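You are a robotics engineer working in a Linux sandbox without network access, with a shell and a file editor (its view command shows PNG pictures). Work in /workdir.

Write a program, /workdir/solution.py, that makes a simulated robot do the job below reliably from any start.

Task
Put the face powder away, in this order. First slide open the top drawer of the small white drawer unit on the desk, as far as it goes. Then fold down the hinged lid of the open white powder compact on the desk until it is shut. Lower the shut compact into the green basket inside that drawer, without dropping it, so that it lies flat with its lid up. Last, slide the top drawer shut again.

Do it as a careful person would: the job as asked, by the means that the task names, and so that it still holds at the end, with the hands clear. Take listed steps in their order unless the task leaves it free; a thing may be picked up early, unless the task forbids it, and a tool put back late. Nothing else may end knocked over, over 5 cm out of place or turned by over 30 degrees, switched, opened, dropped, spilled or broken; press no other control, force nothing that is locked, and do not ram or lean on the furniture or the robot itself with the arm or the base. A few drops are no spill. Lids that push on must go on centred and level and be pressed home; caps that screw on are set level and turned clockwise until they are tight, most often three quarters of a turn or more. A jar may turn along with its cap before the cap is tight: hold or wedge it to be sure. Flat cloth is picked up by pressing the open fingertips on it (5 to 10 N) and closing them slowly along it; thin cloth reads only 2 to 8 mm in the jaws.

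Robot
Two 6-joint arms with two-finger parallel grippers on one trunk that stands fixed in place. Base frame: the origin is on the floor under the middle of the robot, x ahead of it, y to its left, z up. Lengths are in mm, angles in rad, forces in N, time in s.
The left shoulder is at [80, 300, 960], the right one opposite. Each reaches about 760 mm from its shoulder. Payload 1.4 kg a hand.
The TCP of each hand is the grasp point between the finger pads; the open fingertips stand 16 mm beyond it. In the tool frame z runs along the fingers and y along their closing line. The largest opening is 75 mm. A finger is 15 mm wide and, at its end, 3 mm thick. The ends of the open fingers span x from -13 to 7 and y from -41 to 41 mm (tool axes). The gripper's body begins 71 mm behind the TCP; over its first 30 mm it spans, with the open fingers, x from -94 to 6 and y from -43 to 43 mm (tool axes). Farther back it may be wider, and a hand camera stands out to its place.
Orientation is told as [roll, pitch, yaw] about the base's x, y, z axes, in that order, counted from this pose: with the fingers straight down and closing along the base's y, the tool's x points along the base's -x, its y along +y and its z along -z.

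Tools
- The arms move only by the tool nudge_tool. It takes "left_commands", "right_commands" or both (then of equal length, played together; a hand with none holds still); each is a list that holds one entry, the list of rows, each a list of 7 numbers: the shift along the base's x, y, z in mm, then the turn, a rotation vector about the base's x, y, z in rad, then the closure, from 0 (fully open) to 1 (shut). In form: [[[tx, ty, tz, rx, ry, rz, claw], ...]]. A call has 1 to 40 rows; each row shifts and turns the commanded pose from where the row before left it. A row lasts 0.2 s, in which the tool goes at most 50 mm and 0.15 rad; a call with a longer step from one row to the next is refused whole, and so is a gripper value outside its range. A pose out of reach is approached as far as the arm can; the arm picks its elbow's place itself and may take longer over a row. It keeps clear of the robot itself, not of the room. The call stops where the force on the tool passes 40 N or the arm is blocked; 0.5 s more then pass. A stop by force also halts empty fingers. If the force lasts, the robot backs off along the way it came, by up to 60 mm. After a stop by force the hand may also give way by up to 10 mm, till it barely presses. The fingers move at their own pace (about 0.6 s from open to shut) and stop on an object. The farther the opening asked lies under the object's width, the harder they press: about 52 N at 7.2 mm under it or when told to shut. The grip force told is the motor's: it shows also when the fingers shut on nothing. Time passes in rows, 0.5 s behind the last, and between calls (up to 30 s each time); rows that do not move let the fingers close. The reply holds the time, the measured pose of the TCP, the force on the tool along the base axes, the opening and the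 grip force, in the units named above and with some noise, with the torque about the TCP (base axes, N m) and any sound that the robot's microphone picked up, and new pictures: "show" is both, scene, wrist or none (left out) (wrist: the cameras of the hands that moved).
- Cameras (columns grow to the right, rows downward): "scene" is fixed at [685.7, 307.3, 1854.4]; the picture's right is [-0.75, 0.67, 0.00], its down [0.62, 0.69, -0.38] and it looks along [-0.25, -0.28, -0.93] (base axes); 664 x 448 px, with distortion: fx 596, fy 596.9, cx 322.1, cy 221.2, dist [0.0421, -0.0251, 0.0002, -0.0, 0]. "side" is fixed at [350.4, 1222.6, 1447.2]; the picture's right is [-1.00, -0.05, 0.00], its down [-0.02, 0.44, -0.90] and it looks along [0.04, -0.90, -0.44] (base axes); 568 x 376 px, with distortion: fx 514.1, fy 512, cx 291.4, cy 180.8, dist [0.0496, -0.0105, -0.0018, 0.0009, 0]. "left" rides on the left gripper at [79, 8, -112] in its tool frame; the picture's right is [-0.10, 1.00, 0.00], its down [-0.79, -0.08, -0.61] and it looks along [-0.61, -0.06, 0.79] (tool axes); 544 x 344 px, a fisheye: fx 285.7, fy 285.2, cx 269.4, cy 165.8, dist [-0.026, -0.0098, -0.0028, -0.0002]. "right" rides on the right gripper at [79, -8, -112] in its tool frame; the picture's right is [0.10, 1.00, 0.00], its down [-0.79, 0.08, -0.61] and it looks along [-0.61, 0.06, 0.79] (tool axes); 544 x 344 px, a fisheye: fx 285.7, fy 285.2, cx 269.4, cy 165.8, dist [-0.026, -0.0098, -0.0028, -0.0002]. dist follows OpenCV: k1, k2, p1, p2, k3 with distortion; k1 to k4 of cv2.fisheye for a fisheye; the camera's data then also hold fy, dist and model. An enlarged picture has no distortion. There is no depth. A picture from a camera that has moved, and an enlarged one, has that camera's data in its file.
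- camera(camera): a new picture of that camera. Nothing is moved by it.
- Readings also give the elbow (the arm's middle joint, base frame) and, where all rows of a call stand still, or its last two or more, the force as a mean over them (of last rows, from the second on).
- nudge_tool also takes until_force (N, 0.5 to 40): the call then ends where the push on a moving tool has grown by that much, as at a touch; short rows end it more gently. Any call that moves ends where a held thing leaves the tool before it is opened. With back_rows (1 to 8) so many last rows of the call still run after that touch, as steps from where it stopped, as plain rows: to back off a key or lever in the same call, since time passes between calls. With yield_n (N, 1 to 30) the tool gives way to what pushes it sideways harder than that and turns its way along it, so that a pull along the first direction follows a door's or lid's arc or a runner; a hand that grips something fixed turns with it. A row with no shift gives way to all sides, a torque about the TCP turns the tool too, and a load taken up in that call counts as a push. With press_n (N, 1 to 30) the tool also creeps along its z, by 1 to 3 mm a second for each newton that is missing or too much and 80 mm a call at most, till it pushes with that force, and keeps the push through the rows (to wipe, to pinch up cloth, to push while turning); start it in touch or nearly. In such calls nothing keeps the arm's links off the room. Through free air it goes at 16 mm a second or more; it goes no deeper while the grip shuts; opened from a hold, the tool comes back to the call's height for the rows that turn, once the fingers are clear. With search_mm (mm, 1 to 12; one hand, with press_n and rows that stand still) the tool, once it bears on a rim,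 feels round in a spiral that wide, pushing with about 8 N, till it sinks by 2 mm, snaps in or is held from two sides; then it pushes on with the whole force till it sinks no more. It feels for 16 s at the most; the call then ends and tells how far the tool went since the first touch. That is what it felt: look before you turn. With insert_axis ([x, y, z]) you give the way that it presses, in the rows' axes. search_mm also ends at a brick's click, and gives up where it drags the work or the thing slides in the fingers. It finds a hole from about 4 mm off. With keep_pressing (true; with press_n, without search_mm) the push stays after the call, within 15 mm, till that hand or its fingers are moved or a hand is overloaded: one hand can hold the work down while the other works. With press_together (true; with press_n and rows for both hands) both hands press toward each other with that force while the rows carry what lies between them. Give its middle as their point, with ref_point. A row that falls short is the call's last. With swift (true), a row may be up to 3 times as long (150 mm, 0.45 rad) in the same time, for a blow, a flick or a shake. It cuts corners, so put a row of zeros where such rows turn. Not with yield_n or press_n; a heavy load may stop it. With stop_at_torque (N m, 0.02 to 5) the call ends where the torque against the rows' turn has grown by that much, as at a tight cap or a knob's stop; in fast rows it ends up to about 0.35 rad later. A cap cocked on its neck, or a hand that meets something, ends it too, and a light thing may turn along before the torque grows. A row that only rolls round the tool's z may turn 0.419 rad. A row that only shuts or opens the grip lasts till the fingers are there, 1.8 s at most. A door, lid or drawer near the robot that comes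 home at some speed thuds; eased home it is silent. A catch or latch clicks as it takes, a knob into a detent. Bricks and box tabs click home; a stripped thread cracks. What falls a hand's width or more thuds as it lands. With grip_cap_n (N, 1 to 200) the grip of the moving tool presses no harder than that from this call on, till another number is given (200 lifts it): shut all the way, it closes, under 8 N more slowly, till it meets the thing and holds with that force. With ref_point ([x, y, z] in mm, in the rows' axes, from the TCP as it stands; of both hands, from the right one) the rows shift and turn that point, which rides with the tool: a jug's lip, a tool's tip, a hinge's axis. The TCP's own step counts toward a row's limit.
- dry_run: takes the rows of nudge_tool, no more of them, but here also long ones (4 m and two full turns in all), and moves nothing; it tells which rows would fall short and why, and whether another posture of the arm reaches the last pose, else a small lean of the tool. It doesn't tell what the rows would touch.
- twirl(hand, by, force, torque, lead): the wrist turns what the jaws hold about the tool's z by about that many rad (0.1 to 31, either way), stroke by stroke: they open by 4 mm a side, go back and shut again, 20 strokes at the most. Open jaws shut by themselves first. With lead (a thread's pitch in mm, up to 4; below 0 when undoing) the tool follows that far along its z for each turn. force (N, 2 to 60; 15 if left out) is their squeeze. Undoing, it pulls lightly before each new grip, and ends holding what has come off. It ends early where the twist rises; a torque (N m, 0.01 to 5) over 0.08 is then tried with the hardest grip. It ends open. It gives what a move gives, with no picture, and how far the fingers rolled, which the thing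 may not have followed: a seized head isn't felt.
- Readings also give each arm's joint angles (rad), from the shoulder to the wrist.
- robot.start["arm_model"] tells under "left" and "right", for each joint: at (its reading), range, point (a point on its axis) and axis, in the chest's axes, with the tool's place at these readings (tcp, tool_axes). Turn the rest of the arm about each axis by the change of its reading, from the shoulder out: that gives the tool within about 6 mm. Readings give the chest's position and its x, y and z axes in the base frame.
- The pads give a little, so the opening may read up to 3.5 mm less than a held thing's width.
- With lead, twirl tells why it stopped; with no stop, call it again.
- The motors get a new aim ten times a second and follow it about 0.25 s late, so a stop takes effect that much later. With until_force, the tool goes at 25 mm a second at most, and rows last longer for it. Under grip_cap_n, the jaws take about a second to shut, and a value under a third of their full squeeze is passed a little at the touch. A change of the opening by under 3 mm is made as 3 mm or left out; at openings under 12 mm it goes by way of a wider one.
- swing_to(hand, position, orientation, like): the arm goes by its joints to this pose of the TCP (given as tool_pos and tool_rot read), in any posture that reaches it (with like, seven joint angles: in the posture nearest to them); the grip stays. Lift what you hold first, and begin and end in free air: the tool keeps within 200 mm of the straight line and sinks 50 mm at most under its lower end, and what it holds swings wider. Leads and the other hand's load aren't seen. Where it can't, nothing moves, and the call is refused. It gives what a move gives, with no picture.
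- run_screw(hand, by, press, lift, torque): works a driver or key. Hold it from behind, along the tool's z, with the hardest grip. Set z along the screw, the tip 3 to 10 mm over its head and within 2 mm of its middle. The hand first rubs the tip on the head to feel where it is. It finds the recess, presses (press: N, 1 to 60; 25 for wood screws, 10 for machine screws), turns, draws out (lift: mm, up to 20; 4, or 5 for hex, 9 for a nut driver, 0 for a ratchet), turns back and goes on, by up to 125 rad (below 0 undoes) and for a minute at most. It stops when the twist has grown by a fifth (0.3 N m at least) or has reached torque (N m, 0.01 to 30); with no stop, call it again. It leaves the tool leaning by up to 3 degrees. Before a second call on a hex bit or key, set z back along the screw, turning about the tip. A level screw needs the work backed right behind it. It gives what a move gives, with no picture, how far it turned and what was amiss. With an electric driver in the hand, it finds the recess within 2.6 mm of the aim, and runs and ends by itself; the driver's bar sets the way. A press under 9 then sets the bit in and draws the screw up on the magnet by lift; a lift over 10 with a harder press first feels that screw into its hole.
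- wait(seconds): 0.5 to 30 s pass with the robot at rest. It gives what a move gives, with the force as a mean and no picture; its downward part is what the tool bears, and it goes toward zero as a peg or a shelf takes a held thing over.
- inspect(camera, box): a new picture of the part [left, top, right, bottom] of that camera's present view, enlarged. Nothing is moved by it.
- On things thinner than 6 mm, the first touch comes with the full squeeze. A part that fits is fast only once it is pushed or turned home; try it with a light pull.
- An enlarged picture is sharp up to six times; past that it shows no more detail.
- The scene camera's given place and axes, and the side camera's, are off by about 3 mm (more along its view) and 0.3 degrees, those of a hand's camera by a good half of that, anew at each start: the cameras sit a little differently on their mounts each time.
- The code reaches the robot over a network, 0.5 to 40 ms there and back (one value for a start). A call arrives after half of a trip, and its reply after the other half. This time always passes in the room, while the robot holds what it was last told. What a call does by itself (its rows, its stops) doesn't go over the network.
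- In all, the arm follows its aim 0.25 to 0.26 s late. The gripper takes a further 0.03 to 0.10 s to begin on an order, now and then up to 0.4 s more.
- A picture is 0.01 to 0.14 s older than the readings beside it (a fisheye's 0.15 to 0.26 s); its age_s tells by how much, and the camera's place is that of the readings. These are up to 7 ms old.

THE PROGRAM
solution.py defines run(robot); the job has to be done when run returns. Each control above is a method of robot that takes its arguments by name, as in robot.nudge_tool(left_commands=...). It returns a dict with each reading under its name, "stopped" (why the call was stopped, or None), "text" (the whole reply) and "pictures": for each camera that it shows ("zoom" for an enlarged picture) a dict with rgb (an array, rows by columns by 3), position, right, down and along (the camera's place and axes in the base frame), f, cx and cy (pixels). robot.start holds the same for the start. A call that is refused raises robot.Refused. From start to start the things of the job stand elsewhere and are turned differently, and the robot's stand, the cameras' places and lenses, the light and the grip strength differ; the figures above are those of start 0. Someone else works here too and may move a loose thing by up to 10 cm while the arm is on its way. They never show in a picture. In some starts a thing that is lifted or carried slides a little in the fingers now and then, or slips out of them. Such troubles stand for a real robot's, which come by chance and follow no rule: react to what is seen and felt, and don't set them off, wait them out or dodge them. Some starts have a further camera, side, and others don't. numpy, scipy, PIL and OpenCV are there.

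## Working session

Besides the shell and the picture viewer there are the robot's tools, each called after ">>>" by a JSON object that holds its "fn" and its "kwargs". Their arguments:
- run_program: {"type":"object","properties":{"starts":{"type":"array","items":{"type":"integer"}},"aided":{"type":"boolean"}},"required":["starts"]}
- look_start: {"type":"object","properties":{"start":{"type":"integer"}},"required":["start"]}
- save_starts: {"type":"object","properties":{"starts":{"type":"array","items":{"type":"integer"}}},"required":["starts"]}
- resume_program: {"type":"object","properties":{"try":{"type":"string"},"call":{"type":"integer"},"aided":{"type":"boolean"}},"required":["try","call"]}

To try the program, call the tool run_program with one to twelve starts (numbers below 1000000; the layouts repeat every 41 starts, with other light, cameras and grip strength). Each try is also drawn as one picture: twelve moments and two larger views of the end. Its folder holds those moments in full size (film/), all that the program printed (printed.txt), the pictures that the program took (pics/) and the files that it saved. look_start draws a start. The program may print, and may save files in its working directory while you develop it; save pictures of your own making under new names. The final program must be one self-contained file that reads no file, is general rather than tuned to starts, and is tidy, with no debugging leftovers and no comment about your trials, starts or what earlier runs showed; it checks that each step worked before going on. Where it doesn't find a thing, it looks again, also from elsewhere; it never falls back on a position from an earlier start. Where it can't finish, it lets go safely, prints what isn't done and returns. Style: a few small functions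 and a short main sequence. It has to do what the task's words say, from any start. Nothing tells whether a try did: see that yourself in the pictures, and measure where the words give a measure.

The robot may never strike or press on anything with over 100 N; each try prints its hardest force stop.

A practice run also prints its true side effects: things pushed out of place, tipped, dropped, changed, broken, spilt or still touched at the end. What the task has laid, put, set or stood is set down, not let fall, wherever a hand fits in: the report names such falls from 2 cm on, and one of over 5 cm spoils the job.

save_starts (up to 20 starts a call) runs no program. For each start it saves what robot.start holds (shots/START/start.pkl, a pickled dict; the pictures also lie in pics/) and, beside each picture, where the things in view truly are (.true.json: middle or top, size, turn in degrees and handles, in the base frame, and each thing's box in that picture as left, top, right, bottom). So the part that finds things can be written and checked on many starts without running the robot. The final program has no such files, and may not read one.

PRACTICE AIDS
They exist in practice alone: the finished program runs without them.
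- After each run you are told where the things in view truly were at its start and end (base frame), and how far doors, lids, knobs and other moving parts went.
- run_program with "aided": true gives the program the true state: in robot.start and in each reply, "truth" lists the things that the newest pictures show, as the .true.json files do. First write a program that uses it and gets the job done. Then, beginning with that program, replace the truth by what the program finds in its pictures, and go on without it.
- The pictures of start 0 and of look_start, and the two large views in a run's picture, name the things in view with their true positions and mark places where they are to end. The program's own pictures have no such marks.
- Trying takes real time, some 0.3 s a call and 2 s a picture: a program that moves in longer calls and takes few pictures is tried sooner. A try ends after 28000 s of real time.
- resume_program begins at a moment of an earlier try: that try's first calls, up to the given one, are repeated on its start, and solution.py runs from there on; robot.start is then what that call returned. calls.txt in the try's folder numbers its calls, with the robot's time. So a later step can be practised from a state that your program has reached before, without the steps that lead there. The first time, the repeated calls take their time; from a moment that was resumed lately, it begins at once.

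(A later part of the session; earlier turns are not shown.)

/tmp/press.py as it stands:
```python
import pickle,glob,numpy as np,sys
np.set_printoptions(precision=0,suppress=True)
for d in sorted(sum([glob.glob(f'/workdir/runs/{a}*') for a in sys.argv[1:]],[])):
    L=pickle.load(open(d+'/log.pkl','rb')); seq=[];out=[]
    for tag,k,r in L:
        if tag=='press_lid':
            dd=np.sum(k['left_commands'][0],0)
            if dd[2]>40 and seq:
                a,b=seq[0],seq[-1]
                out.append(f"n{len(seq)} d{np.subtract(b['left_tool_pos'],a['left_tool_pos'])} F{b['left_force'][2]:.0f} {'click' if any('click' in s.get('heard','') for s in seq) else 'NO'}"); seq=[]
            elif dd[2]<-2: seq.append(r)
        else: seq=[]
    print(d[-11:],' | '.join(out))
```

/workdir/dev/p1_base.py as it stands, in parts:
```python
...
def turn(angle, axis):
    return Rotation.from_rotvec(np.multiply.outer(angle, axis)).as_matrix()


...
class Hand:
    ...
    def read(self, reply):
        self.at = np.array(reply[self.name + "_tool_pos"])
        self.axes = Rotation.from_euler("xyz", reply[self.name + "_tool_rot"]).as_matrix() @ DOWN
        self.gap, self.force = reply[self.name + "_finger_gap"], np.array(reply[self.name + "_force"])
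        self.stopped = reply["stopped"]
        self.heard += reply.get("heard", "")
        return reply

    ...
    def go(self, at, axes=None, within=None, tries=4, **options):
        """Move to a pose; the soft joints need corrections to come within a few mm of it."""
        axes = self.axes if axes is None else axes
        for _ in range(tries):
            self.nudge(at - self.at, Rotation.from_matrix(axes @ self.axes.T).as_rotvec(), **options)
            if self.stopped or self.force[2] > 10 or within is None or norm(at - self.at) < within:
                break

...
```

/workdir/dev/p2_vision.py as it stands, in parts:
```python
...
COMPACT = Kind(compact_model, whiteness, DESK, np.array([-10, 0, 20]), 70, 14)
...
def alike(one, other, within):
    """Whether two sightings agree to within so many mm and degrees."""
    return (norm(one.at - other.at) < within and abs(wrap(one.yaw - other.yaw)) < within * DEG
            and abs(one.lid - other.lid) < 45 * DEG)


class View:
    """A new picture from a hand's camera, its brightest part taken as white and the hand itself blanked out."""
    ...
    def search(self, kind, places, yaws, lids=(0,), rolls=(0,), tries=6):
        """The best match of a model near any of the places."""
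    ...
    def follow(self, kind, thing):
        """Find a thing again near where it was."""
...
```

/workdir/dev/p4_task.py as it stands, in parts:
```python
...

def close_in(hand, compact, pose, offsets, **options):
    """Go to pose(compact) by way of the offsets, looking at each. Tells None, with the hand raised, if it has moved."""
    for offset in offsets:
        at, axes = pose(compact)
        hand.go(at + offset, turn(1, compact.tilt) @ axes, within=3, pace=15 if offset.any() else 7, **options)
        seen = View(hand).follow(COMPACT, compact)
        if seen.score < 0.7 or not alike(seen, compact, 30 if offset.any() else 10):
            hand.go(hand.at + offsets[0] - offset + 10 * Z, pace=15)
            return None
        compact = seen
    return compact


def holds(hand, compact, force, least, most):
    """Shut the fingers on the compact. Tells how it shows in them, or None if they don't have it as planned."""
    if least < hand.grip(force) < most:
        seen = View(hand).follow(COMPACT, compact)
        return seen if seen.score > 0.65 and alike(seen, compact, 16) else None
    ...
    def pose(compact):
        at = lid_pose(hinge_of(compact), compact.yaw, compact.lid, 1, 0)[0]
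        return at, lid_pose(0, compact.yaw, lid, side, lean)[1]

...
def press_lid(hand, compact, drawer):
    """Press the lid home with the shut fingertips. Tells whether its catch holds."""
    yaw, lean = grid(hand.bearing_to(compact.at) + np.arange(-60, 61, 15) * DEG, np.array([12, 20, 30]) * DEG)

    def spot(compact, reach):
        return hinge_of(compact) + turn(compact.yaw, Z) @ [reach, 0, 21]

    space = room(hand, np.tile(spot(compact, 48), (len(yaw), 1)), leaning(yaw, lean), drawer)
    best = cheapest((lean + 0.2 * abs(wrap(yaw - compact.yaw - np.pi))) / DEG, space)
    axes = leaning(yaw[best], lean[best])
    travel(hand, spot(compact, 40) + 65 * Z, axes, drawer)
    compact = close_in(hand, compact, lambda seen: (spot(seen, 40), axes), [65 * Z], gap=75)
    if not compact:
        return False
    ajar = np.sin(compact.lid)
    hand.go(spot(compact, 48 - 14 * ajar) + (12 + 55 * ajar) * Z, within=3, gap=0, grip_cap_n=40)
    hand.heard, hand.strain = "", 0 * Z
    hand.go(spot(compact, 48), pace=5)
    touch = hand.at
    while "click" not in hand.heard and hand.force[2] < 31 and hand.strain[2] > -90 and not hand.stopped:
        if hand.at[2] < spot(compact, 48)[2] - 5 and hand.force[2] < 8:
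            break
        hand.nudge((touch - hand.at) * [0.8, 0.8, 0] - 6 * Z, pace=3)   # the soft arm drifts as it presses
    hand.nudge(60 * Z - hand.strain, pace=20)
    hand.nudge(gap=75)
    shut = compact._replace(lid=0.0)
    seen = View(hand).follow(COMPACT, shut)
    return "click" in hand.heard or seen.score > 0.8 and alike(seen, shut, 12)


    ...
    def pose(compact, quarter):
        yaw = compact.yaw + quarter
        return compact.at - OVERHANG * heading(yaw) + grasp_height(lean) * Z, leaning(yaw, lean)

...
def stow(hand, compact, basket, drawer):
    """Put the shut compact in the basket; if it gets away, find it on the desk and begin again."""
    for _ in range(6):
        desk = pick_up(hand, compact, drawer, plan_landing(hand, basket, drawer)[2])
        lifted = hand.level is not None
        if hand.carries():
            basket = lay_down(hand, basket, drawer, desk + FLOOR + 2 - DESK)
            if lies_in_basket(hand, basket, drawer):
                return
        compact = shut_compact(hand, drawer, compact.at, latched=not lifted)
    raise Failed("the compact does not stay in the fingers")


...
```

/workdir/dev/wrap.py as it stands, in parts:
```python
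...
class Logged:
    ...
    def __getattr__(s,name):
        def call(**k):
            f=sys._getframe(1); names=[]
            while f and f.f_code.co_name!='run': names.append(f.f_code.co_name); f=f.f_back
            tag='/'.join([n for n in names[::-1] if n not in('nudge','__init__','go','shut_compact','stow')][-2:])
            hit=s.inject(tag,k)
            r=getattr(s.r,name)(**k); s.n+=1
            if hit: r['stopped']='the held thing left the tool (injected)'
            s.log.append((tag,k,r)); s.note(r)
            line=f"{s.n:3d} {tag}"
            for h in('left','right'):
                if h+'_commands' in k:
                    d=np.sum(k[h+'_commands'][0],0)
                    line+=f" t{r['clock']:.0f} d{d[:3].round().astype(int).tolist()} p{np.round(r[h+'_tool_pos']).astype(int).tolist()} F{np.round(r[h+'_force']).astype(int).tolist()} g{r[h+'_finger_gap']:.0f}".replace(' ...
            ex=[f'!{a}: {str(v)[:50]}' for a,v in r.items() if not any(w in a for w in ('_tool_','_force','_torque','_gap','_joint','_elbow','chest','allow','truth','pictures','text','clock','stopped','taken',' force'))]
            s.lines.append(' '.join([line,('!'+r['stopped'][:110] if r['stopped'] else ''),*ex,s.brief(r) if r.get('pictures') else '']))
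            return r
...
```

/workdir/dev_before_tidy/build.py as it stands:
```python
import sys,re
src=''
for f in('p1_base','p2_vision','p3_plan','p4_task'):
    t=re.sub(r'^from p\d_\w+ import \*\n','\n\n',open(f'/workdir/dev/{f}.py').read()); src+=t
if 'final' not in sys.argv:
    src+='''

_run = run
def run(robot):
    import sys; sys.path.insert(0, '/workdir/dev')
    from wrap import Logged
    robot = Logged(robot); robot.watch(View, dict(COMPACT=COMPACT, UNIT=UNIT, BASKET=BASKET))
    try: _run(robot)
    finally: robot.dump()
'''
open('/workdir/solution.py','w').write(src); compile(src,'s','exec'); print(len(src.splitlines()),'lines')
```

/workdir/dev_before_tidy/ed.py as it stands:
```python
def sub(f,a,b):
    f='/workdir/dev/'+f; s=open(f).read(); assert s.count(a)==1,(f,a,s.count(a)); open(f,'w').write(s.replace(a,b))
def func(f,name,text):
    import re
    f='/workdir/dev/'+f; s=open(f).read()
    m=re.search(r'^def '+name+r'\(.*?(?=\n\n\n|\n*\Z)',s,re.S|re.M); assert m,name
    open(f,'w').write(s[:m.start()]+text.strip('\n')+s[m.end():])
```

```bash
cd /workdir; python3 /tmp/press.py 024; python3 dev/sm.py 024 | cut -c1-900; grep -n "leant\|INJECT\|!stopped" runs/024_start9*/trace.txt | cut -c1-220; grep " C\[" runs/024_start93/trace.txt | grep -v "find_compact\|glimpse" | cut -c1-135 | sed -n 3,60p
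```

```text
024_start92 n5 d[  4.  -6. -41.] F0 click | n10 d[ 4.  4. -7.] F33 NO
024_start93 n6 d[ -2.  -0. -39.] F14 click | n20 d[ 14.  -8. -20.] F4 NO | n20 d[  3.  -2. -32.] F33 NO
== 024_start92 
  pinches 1 presses 2 picks 2 looks 12 minscore 0.31
  B[-227, 226, 0] between 6 open_drawer/find_handle and 38 find_basket/look_at | sB[573,-44,907]y49 s0.87 e632 | !105 press_lid !stopped in row 3 (left hand): the force on the tool passed its limit  | !123 hover/travel !the held thing left the tool (injected)  | nf12 | sC[603,45,1005]y-40L0 s0.82 e60 | sC[607,43,978]y-40L0 s0.83 e47 | sC[597,49,986]y-40L0 s0.84 e72 | nf16 | sC[604,-48,908]y-142L0 s0.97 e504 | !223 shut_drawer/slide !heard: thud 
== 024_start93 
  pinches 2 presses 5 picks 2 looks 16 minscore 0.83
  B[-226, 227, 0] between 6 open_drawer/find_handle and 41 find_basket/look_at | sB[510,-10,916]y45 s0.88 e491 | !73 fold_lid !left hand out of reach, approached as far as the arm can: row 1 (row  | !143 hover/travel !the held thing left the tool (injected)  | nf14 | sC[561,62,1010]y-43L-0 s0.80 e53 | sC[621,-75,963]y47L0 s0.49 e40 | sC[507,7,937]y137L0 s0.61 e52 | !189 press_lid !stopped in row 4 (left hand): the force on the tool passed its limit  | nf18 | sC[526,-33,905]y132L0 s0.92 e414
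runs/024_start92/trace.txt:125:105 press_lid t187 d[1,0,-6] p[402,197,745] F[0,0,0] g0 !stopped in row 3 (left hand): the force on the tool passed its limit at 40 N (the readings are from after the  !heard: click !stops 
runs/024_start92/trace.txt:149:      = INJECTED DROP
runs/024_start93/trace.txt:169:      = INJECTED DROP
runs/024_start93/trace.txt:239:189 press_lid t321 d[-6,4,-6] p[417,164,735] F[0,1,4] g0 !stopped in row 4 (left hand): the force on the tool passed its limit at 43 N (the readings are from after the  !stops so far: 1, th
 41 find_basket/look_at t82 d[0,0,0] p[564,20,1127] F[-4,2,-2] g75   D320 C[453,132,724] y-130 t0 L100 B[527,-16] y-134
 52 fold_lid/close_in t109 d[0,0,0] p[460,201,807] F[-4,0,1] g45   D320 C[453,132,724] y-130 t0 L100 B[527,-16] y-134
 56 fold_lid/close_in t114 d[0,0,0] p[486,159,765] F[1,-1,1] g45   D320 C[453,132,724] y-130 t0 L100 B[527,-16] y-134
 59 fold_lid/holds t119 d[0,0,0] p[485,158,765] F[-1,0,1] g3   D320 C[453,132,724] y-130 t0 L99 B[527,-16] y-134
 80 fold_lid/close_in t146 d[0,0,0] p[375,256,812] F[-4,4,2] g48   D320 C[417,299,724] y-131 t0 L41 B[527,-16] y-134
 87 fold_lid/close_in t158 d[0,0,0] p[364,259,810] F[0,0,0] g45   D320 C[417,299,724] y-131 t0 L41 B[527,-16] y-134
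 93 fold_lid/close_in t170 d[0,0,0] p[379,257,791] F[0,2,1] g45   D320 C[417,299,724] y-131 t0 L41 B[527,-16] y-134
 96 fold_lid/close_in t174 d[0,0,0] p[422,296,755] F[-2,1,3] g45   D320 C[417,299,724] y-131 t0 L41 B[527,-16] y-134
 99 fold_lid/holds t180 d[0,0,0] p[423,296,754] F[-1,1,0] g3   D320 C[418,300,725] y-131 t1 L38 B[527,-16] y-134
118 press_lid/close_in t204 d[0,0,0] p[387,271,804] F[2,1,-1] g75   D320 C[411,286,724] y-137 t0 L26 B[527,-16] y-134
127 press_lid t214 d[0,0,0] p[405,282,801] F[2,-1,-2] g75   D320 C[412,287,724] y-138 t0 L-0 B[527,-16] y-134
132 pick_up/close_in t224 d[0,0,0] p[415,292,789] F[-4,0,1] g75   D320 C[412,287,724] y-138 t0 L-0 B[527,-16] y-134
135 pick_up/close_in t227 d[0,0,0] p[411,281,752] F[1,0,2] g75   D320 C[412,287,724] y-138 t0 L-0 B[527,-16] y-134
137 pick_up/close_in t230 d[0,0,0] p[407,280,733] F[0,1,6] g74   D320 C[412,287,724] y-138 t0 L-0 B[527,-16] y-134
141 pick_up/holds t233 d[0,0,0] p[411,278,732] F[-1,0,6] g59   D320 C[416,283,724] y-137 t0 L-0 B[527,-16] y-134
151 lies_in_basket/look_at t255 d[0,0,0] p[528,-24,1087] F[-5,3,-2] g75   D320 C[414,167,724] y169 t0 L-0 B[527,-16] y-134
153 lies_in_basket/look_at t258 d[0,0,0] p[549,-44,1100] F[-6,4,-4] g75   D320 C[414,167,724] y169 t0 L-0 B[527,-16] y-134
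155 lies_in_basket/look_at t261 d[0,0,0] p[509,7,1122] F[3,-3,2] g75   D320 C[414,167,724] y169 t0 L-0 B[527,-16] y-134
169 press_lid/close_in t294 d[0,0,0] p[397,154,795] F[-2,1,2] g75   D320 C[414,167,724] y169 t0 L-0 B[527,-16] y-134
192 press_lid t324 d[0,0,0] p[410,168,782] F[1,0,-3] g75  !stops so far: 1, the hardest at 43 N  D320 C[436,161,724] y170 t0 L-0 B[527,
199 press_lid/close_in t339 d[0,0,0] p[434,163,799] F[-4,2,0] g75  !stops so far: 1, the hardest at 43 N  D320 C[436,161,724] y170 t0 L
222 press_lid t369 d[0,0,0] p[421,157,774] F[1,-1,-1] g75  !stops so far: 1, the hardest at 43 N  D320 C[426,165,724] y170 t0 L-0 B[527
230 pick_up/close_in t384 d[0,0,0] p[407,155,795] F[-3,2,0] g75  !stops so far: 1, the hardest at 43 N  D320 C[426,165,724] y170 t0 L-0
233 pick_up/close_in t387 d[0,0,0] p[416,169,750] F[0,-1,2] g75  !stops so far: 1, the hardest at 43 N  D320 C[426,165,724] y170 t0 L-0
236 pick_up/close_in t390 d[0,0,0] p[414,169,731] F[-6,2,7] g75  !stops so far: 1, the hardest at 43 N  D320 C[426,165,724] y170 t0 L-0
240 pick_up/holds t393 d[0,0,0] p[416,168,731] F[-6,3,10] g59  !stops so far: 1, the hardest at 43 N  D320 C[426,162,724] y169 t0 L-0 B
263 lies_in_basket/look_at t425 d[0,0,0] p[522,-34,1078] F[4,-3,2] g75  !stops so far: 1, the hardest at 43 N  D320 C[520,-26,926] y131
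```

```bash
cd /workdir; awk '$1>=169 && $1<=222' runs/024_start93/trace.txt | grep press_lid | sed 's/!stops so far[^ ]* [^N]*N//' | cut -c1-75 | awk '{printf "%s %s %s %s | ", $1,$4,$5,$6; if(NR%3==0)print ""}'; echo; sed -n '/^ 76 /,/^ 97 /p' runs/024_start93/trace.txt | cut -c1-150
```

```text
169 d[0,0,0] p[397,154,795] F[-2,1,2] | 170 d[5,19,-43] p[404,172,755] F[-2,1,3] | 171 d[-2,1,-3] p[401,172,751] F[-1,0,1] | 
172 d[0,1,-11] p[402,173,744] F[-3,0,4] | 173 d[0,0,-6] p[404,172,744] F[-4,1,10] | 174 d[-2,1,-6] p[410,170,743] F[-2,-1,12] | 
175 d[-6,2,-6] p[410,170,743] F[-3,0,18] | 176 d[-6,2,-6] p[415,169,742] F[-3,0,18] | 177 d[-10,3,-6] p[414,169,741] F[-4,0,21] | 
178 d[-10,3,-6] p[414,169,740] F[-4,2,23] | 179 d[-9,3,-6] p[416,168,739] F[-5,1,25] | 180 d[-11,4,-6] p[415,169,737] F[-5,2,26] | 
181 d[-10,3,-6] p[414,169,735] F[-5,2,25] | 182 d[-9,3,-6] p[412,169,732] F[-7,4,29] | 183 d[-8,3,-6] p[425,162,732] F[1,1,19] | 
184 d[-19,9,-6] p[418,164,730] F[1,-1,19] | 185 d[-13,7,-6] p[411,167,726] F[1,0,20] | 186 d[-7,4,-6] p[411,168,725] F[1,-1,21] | 
187 d[-7,3,-6] p[412,168,724] F[1,-1,22] | 188 d[-8,4,-6] p[410,168,723] F[4,-1,26] | 189 d[-6,4,-6] p[417,164,735] F[0,1,4] | 
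190 d[0,0,60] p[412,166,783] F[2,0,-4] | 191 d[0,0,0] p[410,168,782] F[1,-1,-3] | 192 d[0,0,0] p[410,168,782] F[1,0,-3] | 
195 d[-49,50,0] p[317,184,885] F[-2,1,-1] | 196 d[116,-20,-86] p[429,166,801] F[-6,1,2] | 197 d[5,-1,-2] p[437,164,800] F[-3,1,0] | 
198 d[-4,0,-1] p[434,163,799] F[-3,1,1] | 199 d[0,0,0] p[434,163,799] F[-4,2,0] | 200 d[-13,-4,-48] p[425,159,754] F[4,0,1] | 
201 d[-3,1,-2] p[421,159,751] F[2,1,1] | 202 d[0,0,-11] p[423,159,742] F[0,1,4] | 203 d[0,0,-6] p[427,157,742] F[-1,0,6] | 
204 d[-3,1,-6] p[432,155,741] F[-1,2,8] | 205 d[-7,3,-6] p[433,154,740] F[1,1,10] | 206 d[-9,4,-6] p[434,154,739] F[0,1,11] | 
207 d[-9,4,-6] p[434,154,738] F[-1,0,12] | 208 d[-9,3,-6] p[433,155,737] F[0,1,13] | 209 d[-8,3,-6] p[432,155,736] F[-3,2,16] | 
210 d[-8,3,-6] p[432,156,735] F[-4,2,17] | 211 d[-7,2,-6] p[435,153,734] F[-1,1,15] | 212 d[-10,4,-6] p[434,155,731] F[-1,0,15] | 
213 d[-9,3,-6] p[432,154,730] F[1,0,15] | 214 d[-8,3,-6] p[432,155,730] F[0,0,16] | 215 d[-8,3,-6] p[433,155,728] F[0,0,18] | 
216 d[-8,3,-6] p[432,155,727] F[1,0,17] | 217 d[-7,3,-6] p[430,155,726] F[1,0,19] | 218 d[-6,3,-6] p[428,156,722] F[1,-2,23] | 
219 d[-4,2,-6] p[427,156,722] F[3,-5,33] | 220 d[126,-49,145] p[420,158,773] F[0,-1,-2] | 221 d[0,0,0] p[420,157,774] F[1,-1,-2] | 
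222 d[0,0,0] p[421,157,774] F[1,-1,-1] | 
 76 look_at/travel t138 d[90,9,94] p[479,302,921] F[-7,2,-1] g75  
 77 find_compact/look_at t139 d[0,0,0] p[479,302,922] F[-4,1,0] g75   D320 C[417,299,724] y-131 t0 L41 B[527,-16] y-134
      = search COMPACT [395,282,723] y-129 L54 tilt[ 4.6 -3.8] s0.95 e427
 78 fold_lid/travel t144 d[-105,-45,-109] p[376,257,815] F[2,-1,1] g75  
 79 fold_lid/close_in t145 d[-1,0,-2] p[376,256,812] F[2,-2,0] g60  
 80 fold_lid/close_in t146 d[0,0,0] p[375,256,812] F[-4,4,2] g48   D320 C[417,299,724] y-131 t0 L41 B[527,-16] y-134
      = follow COMPACT [423,303,713] y-130 L41 tilt[1.2 1.1] s0.95 e527
 81 fold_lid/close_in t147 d[0,0,10] p[372,259,815] F[2,-1,-4] g45  
 82 look_at/travel t148 d[66,54,107] p[438,311,923] F[0,0,-4] g75  
 83 find_compact/look_at t149 d[0,0,0] p[438,311,923] F[0,0,-3] g75   D320 C[417,299,724] y-131 t0 L41 B[527,-16] y-134
      = search COMPACT [386,283,721] y-128 L54 tilt[ 5.2 -6.1] s0.95 e416
 84 fold_lid/travel t155 d[-72,-53,-111] p[369,260,816] F[-4,4,1] g75  
 85 fold_lid/close_in t156 d[-3,-2,-5] p[369,256,813] F[1,0,-1] g60  
 86 fold_lid/close_in t157 d[-3,2,-2] p[364,259,811] F[3,-2,-1] g45  
 87 fold_lid/close_in t158 d[0,0,0] p[364,259,810] F[0,0,0] g45   D320 C[417,299,724] y-131 t0 L41 B[527,-16] y-134
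      = follow COMPACT [424,303,716] y-130 L41 tilt[1.9 2. ] s0.95 e517
 88 fold_lid/close_in t159 d[0,0,10] p[362,261,816] F[2,-2,-2] g45  
 89 look_at/travel t161 d[67,55,105] p[428,314,919] F[-1,-1,-3] g75  
 90 find_compact/look_at t162 d[0,0,0] p[428,314,919] F[0,-1,-3] g75   D320 C[417,299,724] y-131 t0 L41 B[527,-16] y-134
      = search COMPACT [407,293,713] y-128 L44 tilt[ 2.3 -0.3] s0.95 e436
 91 fold_lid/travel t168 d[-49,-57,-128] p[382,258,799] F[-2,4,3] g75  
 92 fold_lid/close_in t169 d[-3,0,-8] p[379,257,791] F[-1,2,2] g57  
 93 fold_lid/close_in t170 d[0,0,0] p[379,257,791] F[0,2,1] g45   D320 C[417,299,724] y-131 t0 L41 B[527,-16] y-134
      = follow COMPACT [424,300,714] y-129 L42 tilt[3.2 0.2] s0.93 e507
 94 fold_lid/close_in t173 d[42,40,-35] p[419,298,758] F[-2,1,3] g45  
 95 fold_lid/close_in t174 d[2,-1,-3] p[421,296,755] F[-3,1,2] g45  
 96 fold_lid/close_in t174 d[0,0,0] p[422,296,755] F[-2,1,3] g45   D320 C[417,299,724] y-131 t0 L41 B[527,-16] y-134
      = follow COMPACT [424,300,712] y-129 L43 tilt[2.9 1. ] s0.94 e414
 97 holds/grip t178 d[0,0,0] p[423,296,754] F[-1,1,2] g3  
```

```bash
cd /workdir; cat > /tmp/ci.py <<'EOF'
import glob,re,numpy as np
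rows=[]
for d in sorted(glob.glob('/workdir/runs/01[7-9]*')+glob.glob('/workdir/runs/02*')):
    try: L=open(d+'/trace.txt').read().splitlines()
    except: continue
    last=None
    for i,l in enumerate(L):
        m=re.search(r'= (\w+) COMPACT \[(.*?)\] y(-?\d+) L(-?\d+).* s([\d.]+) e(\d+)',l)
        if not m: continue
        p=np.array(eval('['+m[2]+']')); c=re.search(r' C\[(.*?)\]',L[i-1]); tr=np.array(eval('['+c[1]+']')) if c else None
        if m[1]=='follow' and last and last[0]=='search' and 'close_in' in L[i-1]:
            moved=np.linalg.norm(tr-last[2]) if tr is not None and last[2] is not None else -1
            rows.append((np.linalg.norm(p-last[1]),float(m[5]),moved,L[i-1].split()[1][:5],d[-11:]))
        last=(m[1],p,tr)
a=np.array([r[0] for r in rows]); print(len(a),np.percentile(a,[50,75,90,95,99]).round(),(a>18).mean())
for r in rows:
    if r[0]>26 or r[1]<0.85: print('%.0f s%.2f moved%.0f %s %s'%r)
EOF
python3 /tmp/ci.py
```

```text
194 [12. 16. 22. 26. 43.] 0.1958762886597938
21 s0.81 moved0 fold_ 017_start26
29 s0.93 moved0 fold_ 018_start46
8 s0.80 moved0 fold_ 018_start47
26 s0.98 moved0 pick_ 018_start48
29 s0.97 moved0 fold_ 018_start52
4 s0.84 moved0 fold_ 019_start48
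26 s0.93 moved0 pick_ 020_start61
27 s0.96 moved0 fold_ 021_start87
27 s0.85 moved0 fold_ 023_start92
35 s0.95 moved0 fold_ 023_start93
43 s0.95 moved0 fold_ 023_start93
42 s0.94 moved0 fold_ 023_start93
65 s0.90 moved56 fold_ 023_start93
36 s0.95 moved0 fold_ 024_start93
43 s0.95 moved0 fold_ 024_start93
```

```bash
cd /workdir/dev; python3 - <<'EOF'
from ed import *
func('p4_task.py','close_in','''
def close_in(hand, compact, pose, offsets, **options):
    """Go to pose(compact) by way of the offsets, looking at each. Tells None, with the hand raised, if it has moved."""
    def line_up():
        at, axes = pose(compact)
        hand.go(at + offset, turn(1, compact.tilt) @ axes, within=3, pace=15 if offset.any() else 7, **options)

    for offset in offsets:
        line_up()
        before, compact = compact, View(hand).follow(COMPACT, compact)
        if compact.score < 0.7 or not alike(compact, before, 50 if offset.any() else 10):
            hand.go(hand.at + offsets[0] - offset + 10 * Z, pace=15)
            return None
        if not alike(compact, before, 18):
            line_up()
    return compact
''')
sub('p4_task.py','hand.force[2] < 31 and hand.strain[2] > -90 and','hand.force[2] < 31 and norm(hand.strain) < 90 and')
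sub('p4_task.py','''        lifted = hand.level is not None
''','')
sub('p4_task.py','latched=not lifted','latched=True')
sub('wrap.py',"'go','shut_compact'","'go','line_up','shut_compact'")
EOF
cd ..; python3 dev/build.py; rm dev/inject.json; sed -n '/^def press_lid/,/^def pick_up/p;/^def stow/,/^# -/p' dev/p4_task.py
```

```text
971 lines
def press_lid(hand, compact, drawer):
    """Press the lid home with the shut fingertips. Tells whether its catch holds."""
    yaw, lean = grid(hand.bearing_to(compact.at) + np.arange(-60, 61, 15) * DEG, np.array([12, 20, 30]) * DEG)

    def spot(compact, reach):
        return hinge_of(compact) + turn(compact.yaw, Z) @ [reach, 0, 21]

    space = room(hand, np.tile(spot(compact, 48), (len(yaw), 1)), leaning(yaw, lean), drawer)
    best = cheapest((lean + 0.2 * abs(wrap(yaw - compact.yaw - np.pi))) / DEG, space)
    axes = leaning(yaw[best], lean[best])
    travel(hand, spot(compact, 40) + 65 * Z, axes, drawer)
    compact = close_in(hand, compact, lambda seen: (spot(seen, 40), axes), [65 * Z], gap=75)
    if not compact:
        return False
    ajar = np.sin(compact.lid)
    hand.go(spot(compact, 48 - 14 * ajar) + (12 + 55 * ajar) * Z, within=3, gap=0, grip_cap_n=40)
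    hand.heard, hand.strain = "", 0 * Z
    hand.go(spot(compact, 48), pace=5)
    touch = hand.at
    while "click" not in hand.heard and hand.force[2] < 31 and norm(hand.strain) < 90 and not hand.stopped:
        if hand.at[2] < spot(compact, 48)[2] - 5 and hand.force[2] < 8:
            break
        hand.nudge((touch - hand.at) * [0.8, 0.8, 0] - 6 * Z, pace=3)   # the soft arm drifts as it presses
    hand.nudge(60 * Z - hand.strain, pace=20)
    hand.nudge(gap=75)
    shut = compact._replace(lid=0.0)
    seen = View(hand).follow(COMPACT, shut)
    return "click" in hand.heard or seen.score > 0.8 and alike(seen, shut, 12)


def shut_compact(hand, drawer, near, latched=False):
    """Find the compact and work on its lid till that is latched. Tells where the compact then lies."""
    folded = False
    for _ in range(12):
        compact = find_compact(hand, drawer, near)
        near = compact.at
        if compact.lid > FOLDED + (20 if folded else 11) * DEG:
            folded, latched = fold_lid(hand, compact, drawer), False
            near = (hand.at + 60 * hand.axes[:, 2]) * [1, 1, 0] + DESK * Z
        elif compact.lid > 12 * DEG or not latched:
            latched = press_lid(hand, compact, drawer)
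        else:
            return compact
    raise Failed("the lid does not shut")


def pick_up(hand, compact, drawer, lean):
def stow(hand, compact, basket, drawer):
    """Put the shut compact in the basket; if it gets away, find it on the desk and begin again."""
    for _ in range(6):
        desk = pick_up(hand, compact, drawer, plan_landing(hand, basket, drawer)[2])
        if hand.carries():
            basket = lay_down(hand, basket, drawer, desk + FLOOR + 2 - DESK)
            if lies_in_basket(hand, basket, drawer):
                return
        compact = shut_compact(hand, drawer, compact.at, latched=True)
    raise Failed("the compact does not stay in the fingers")


# ---------------------------------------------------------------- the job
```

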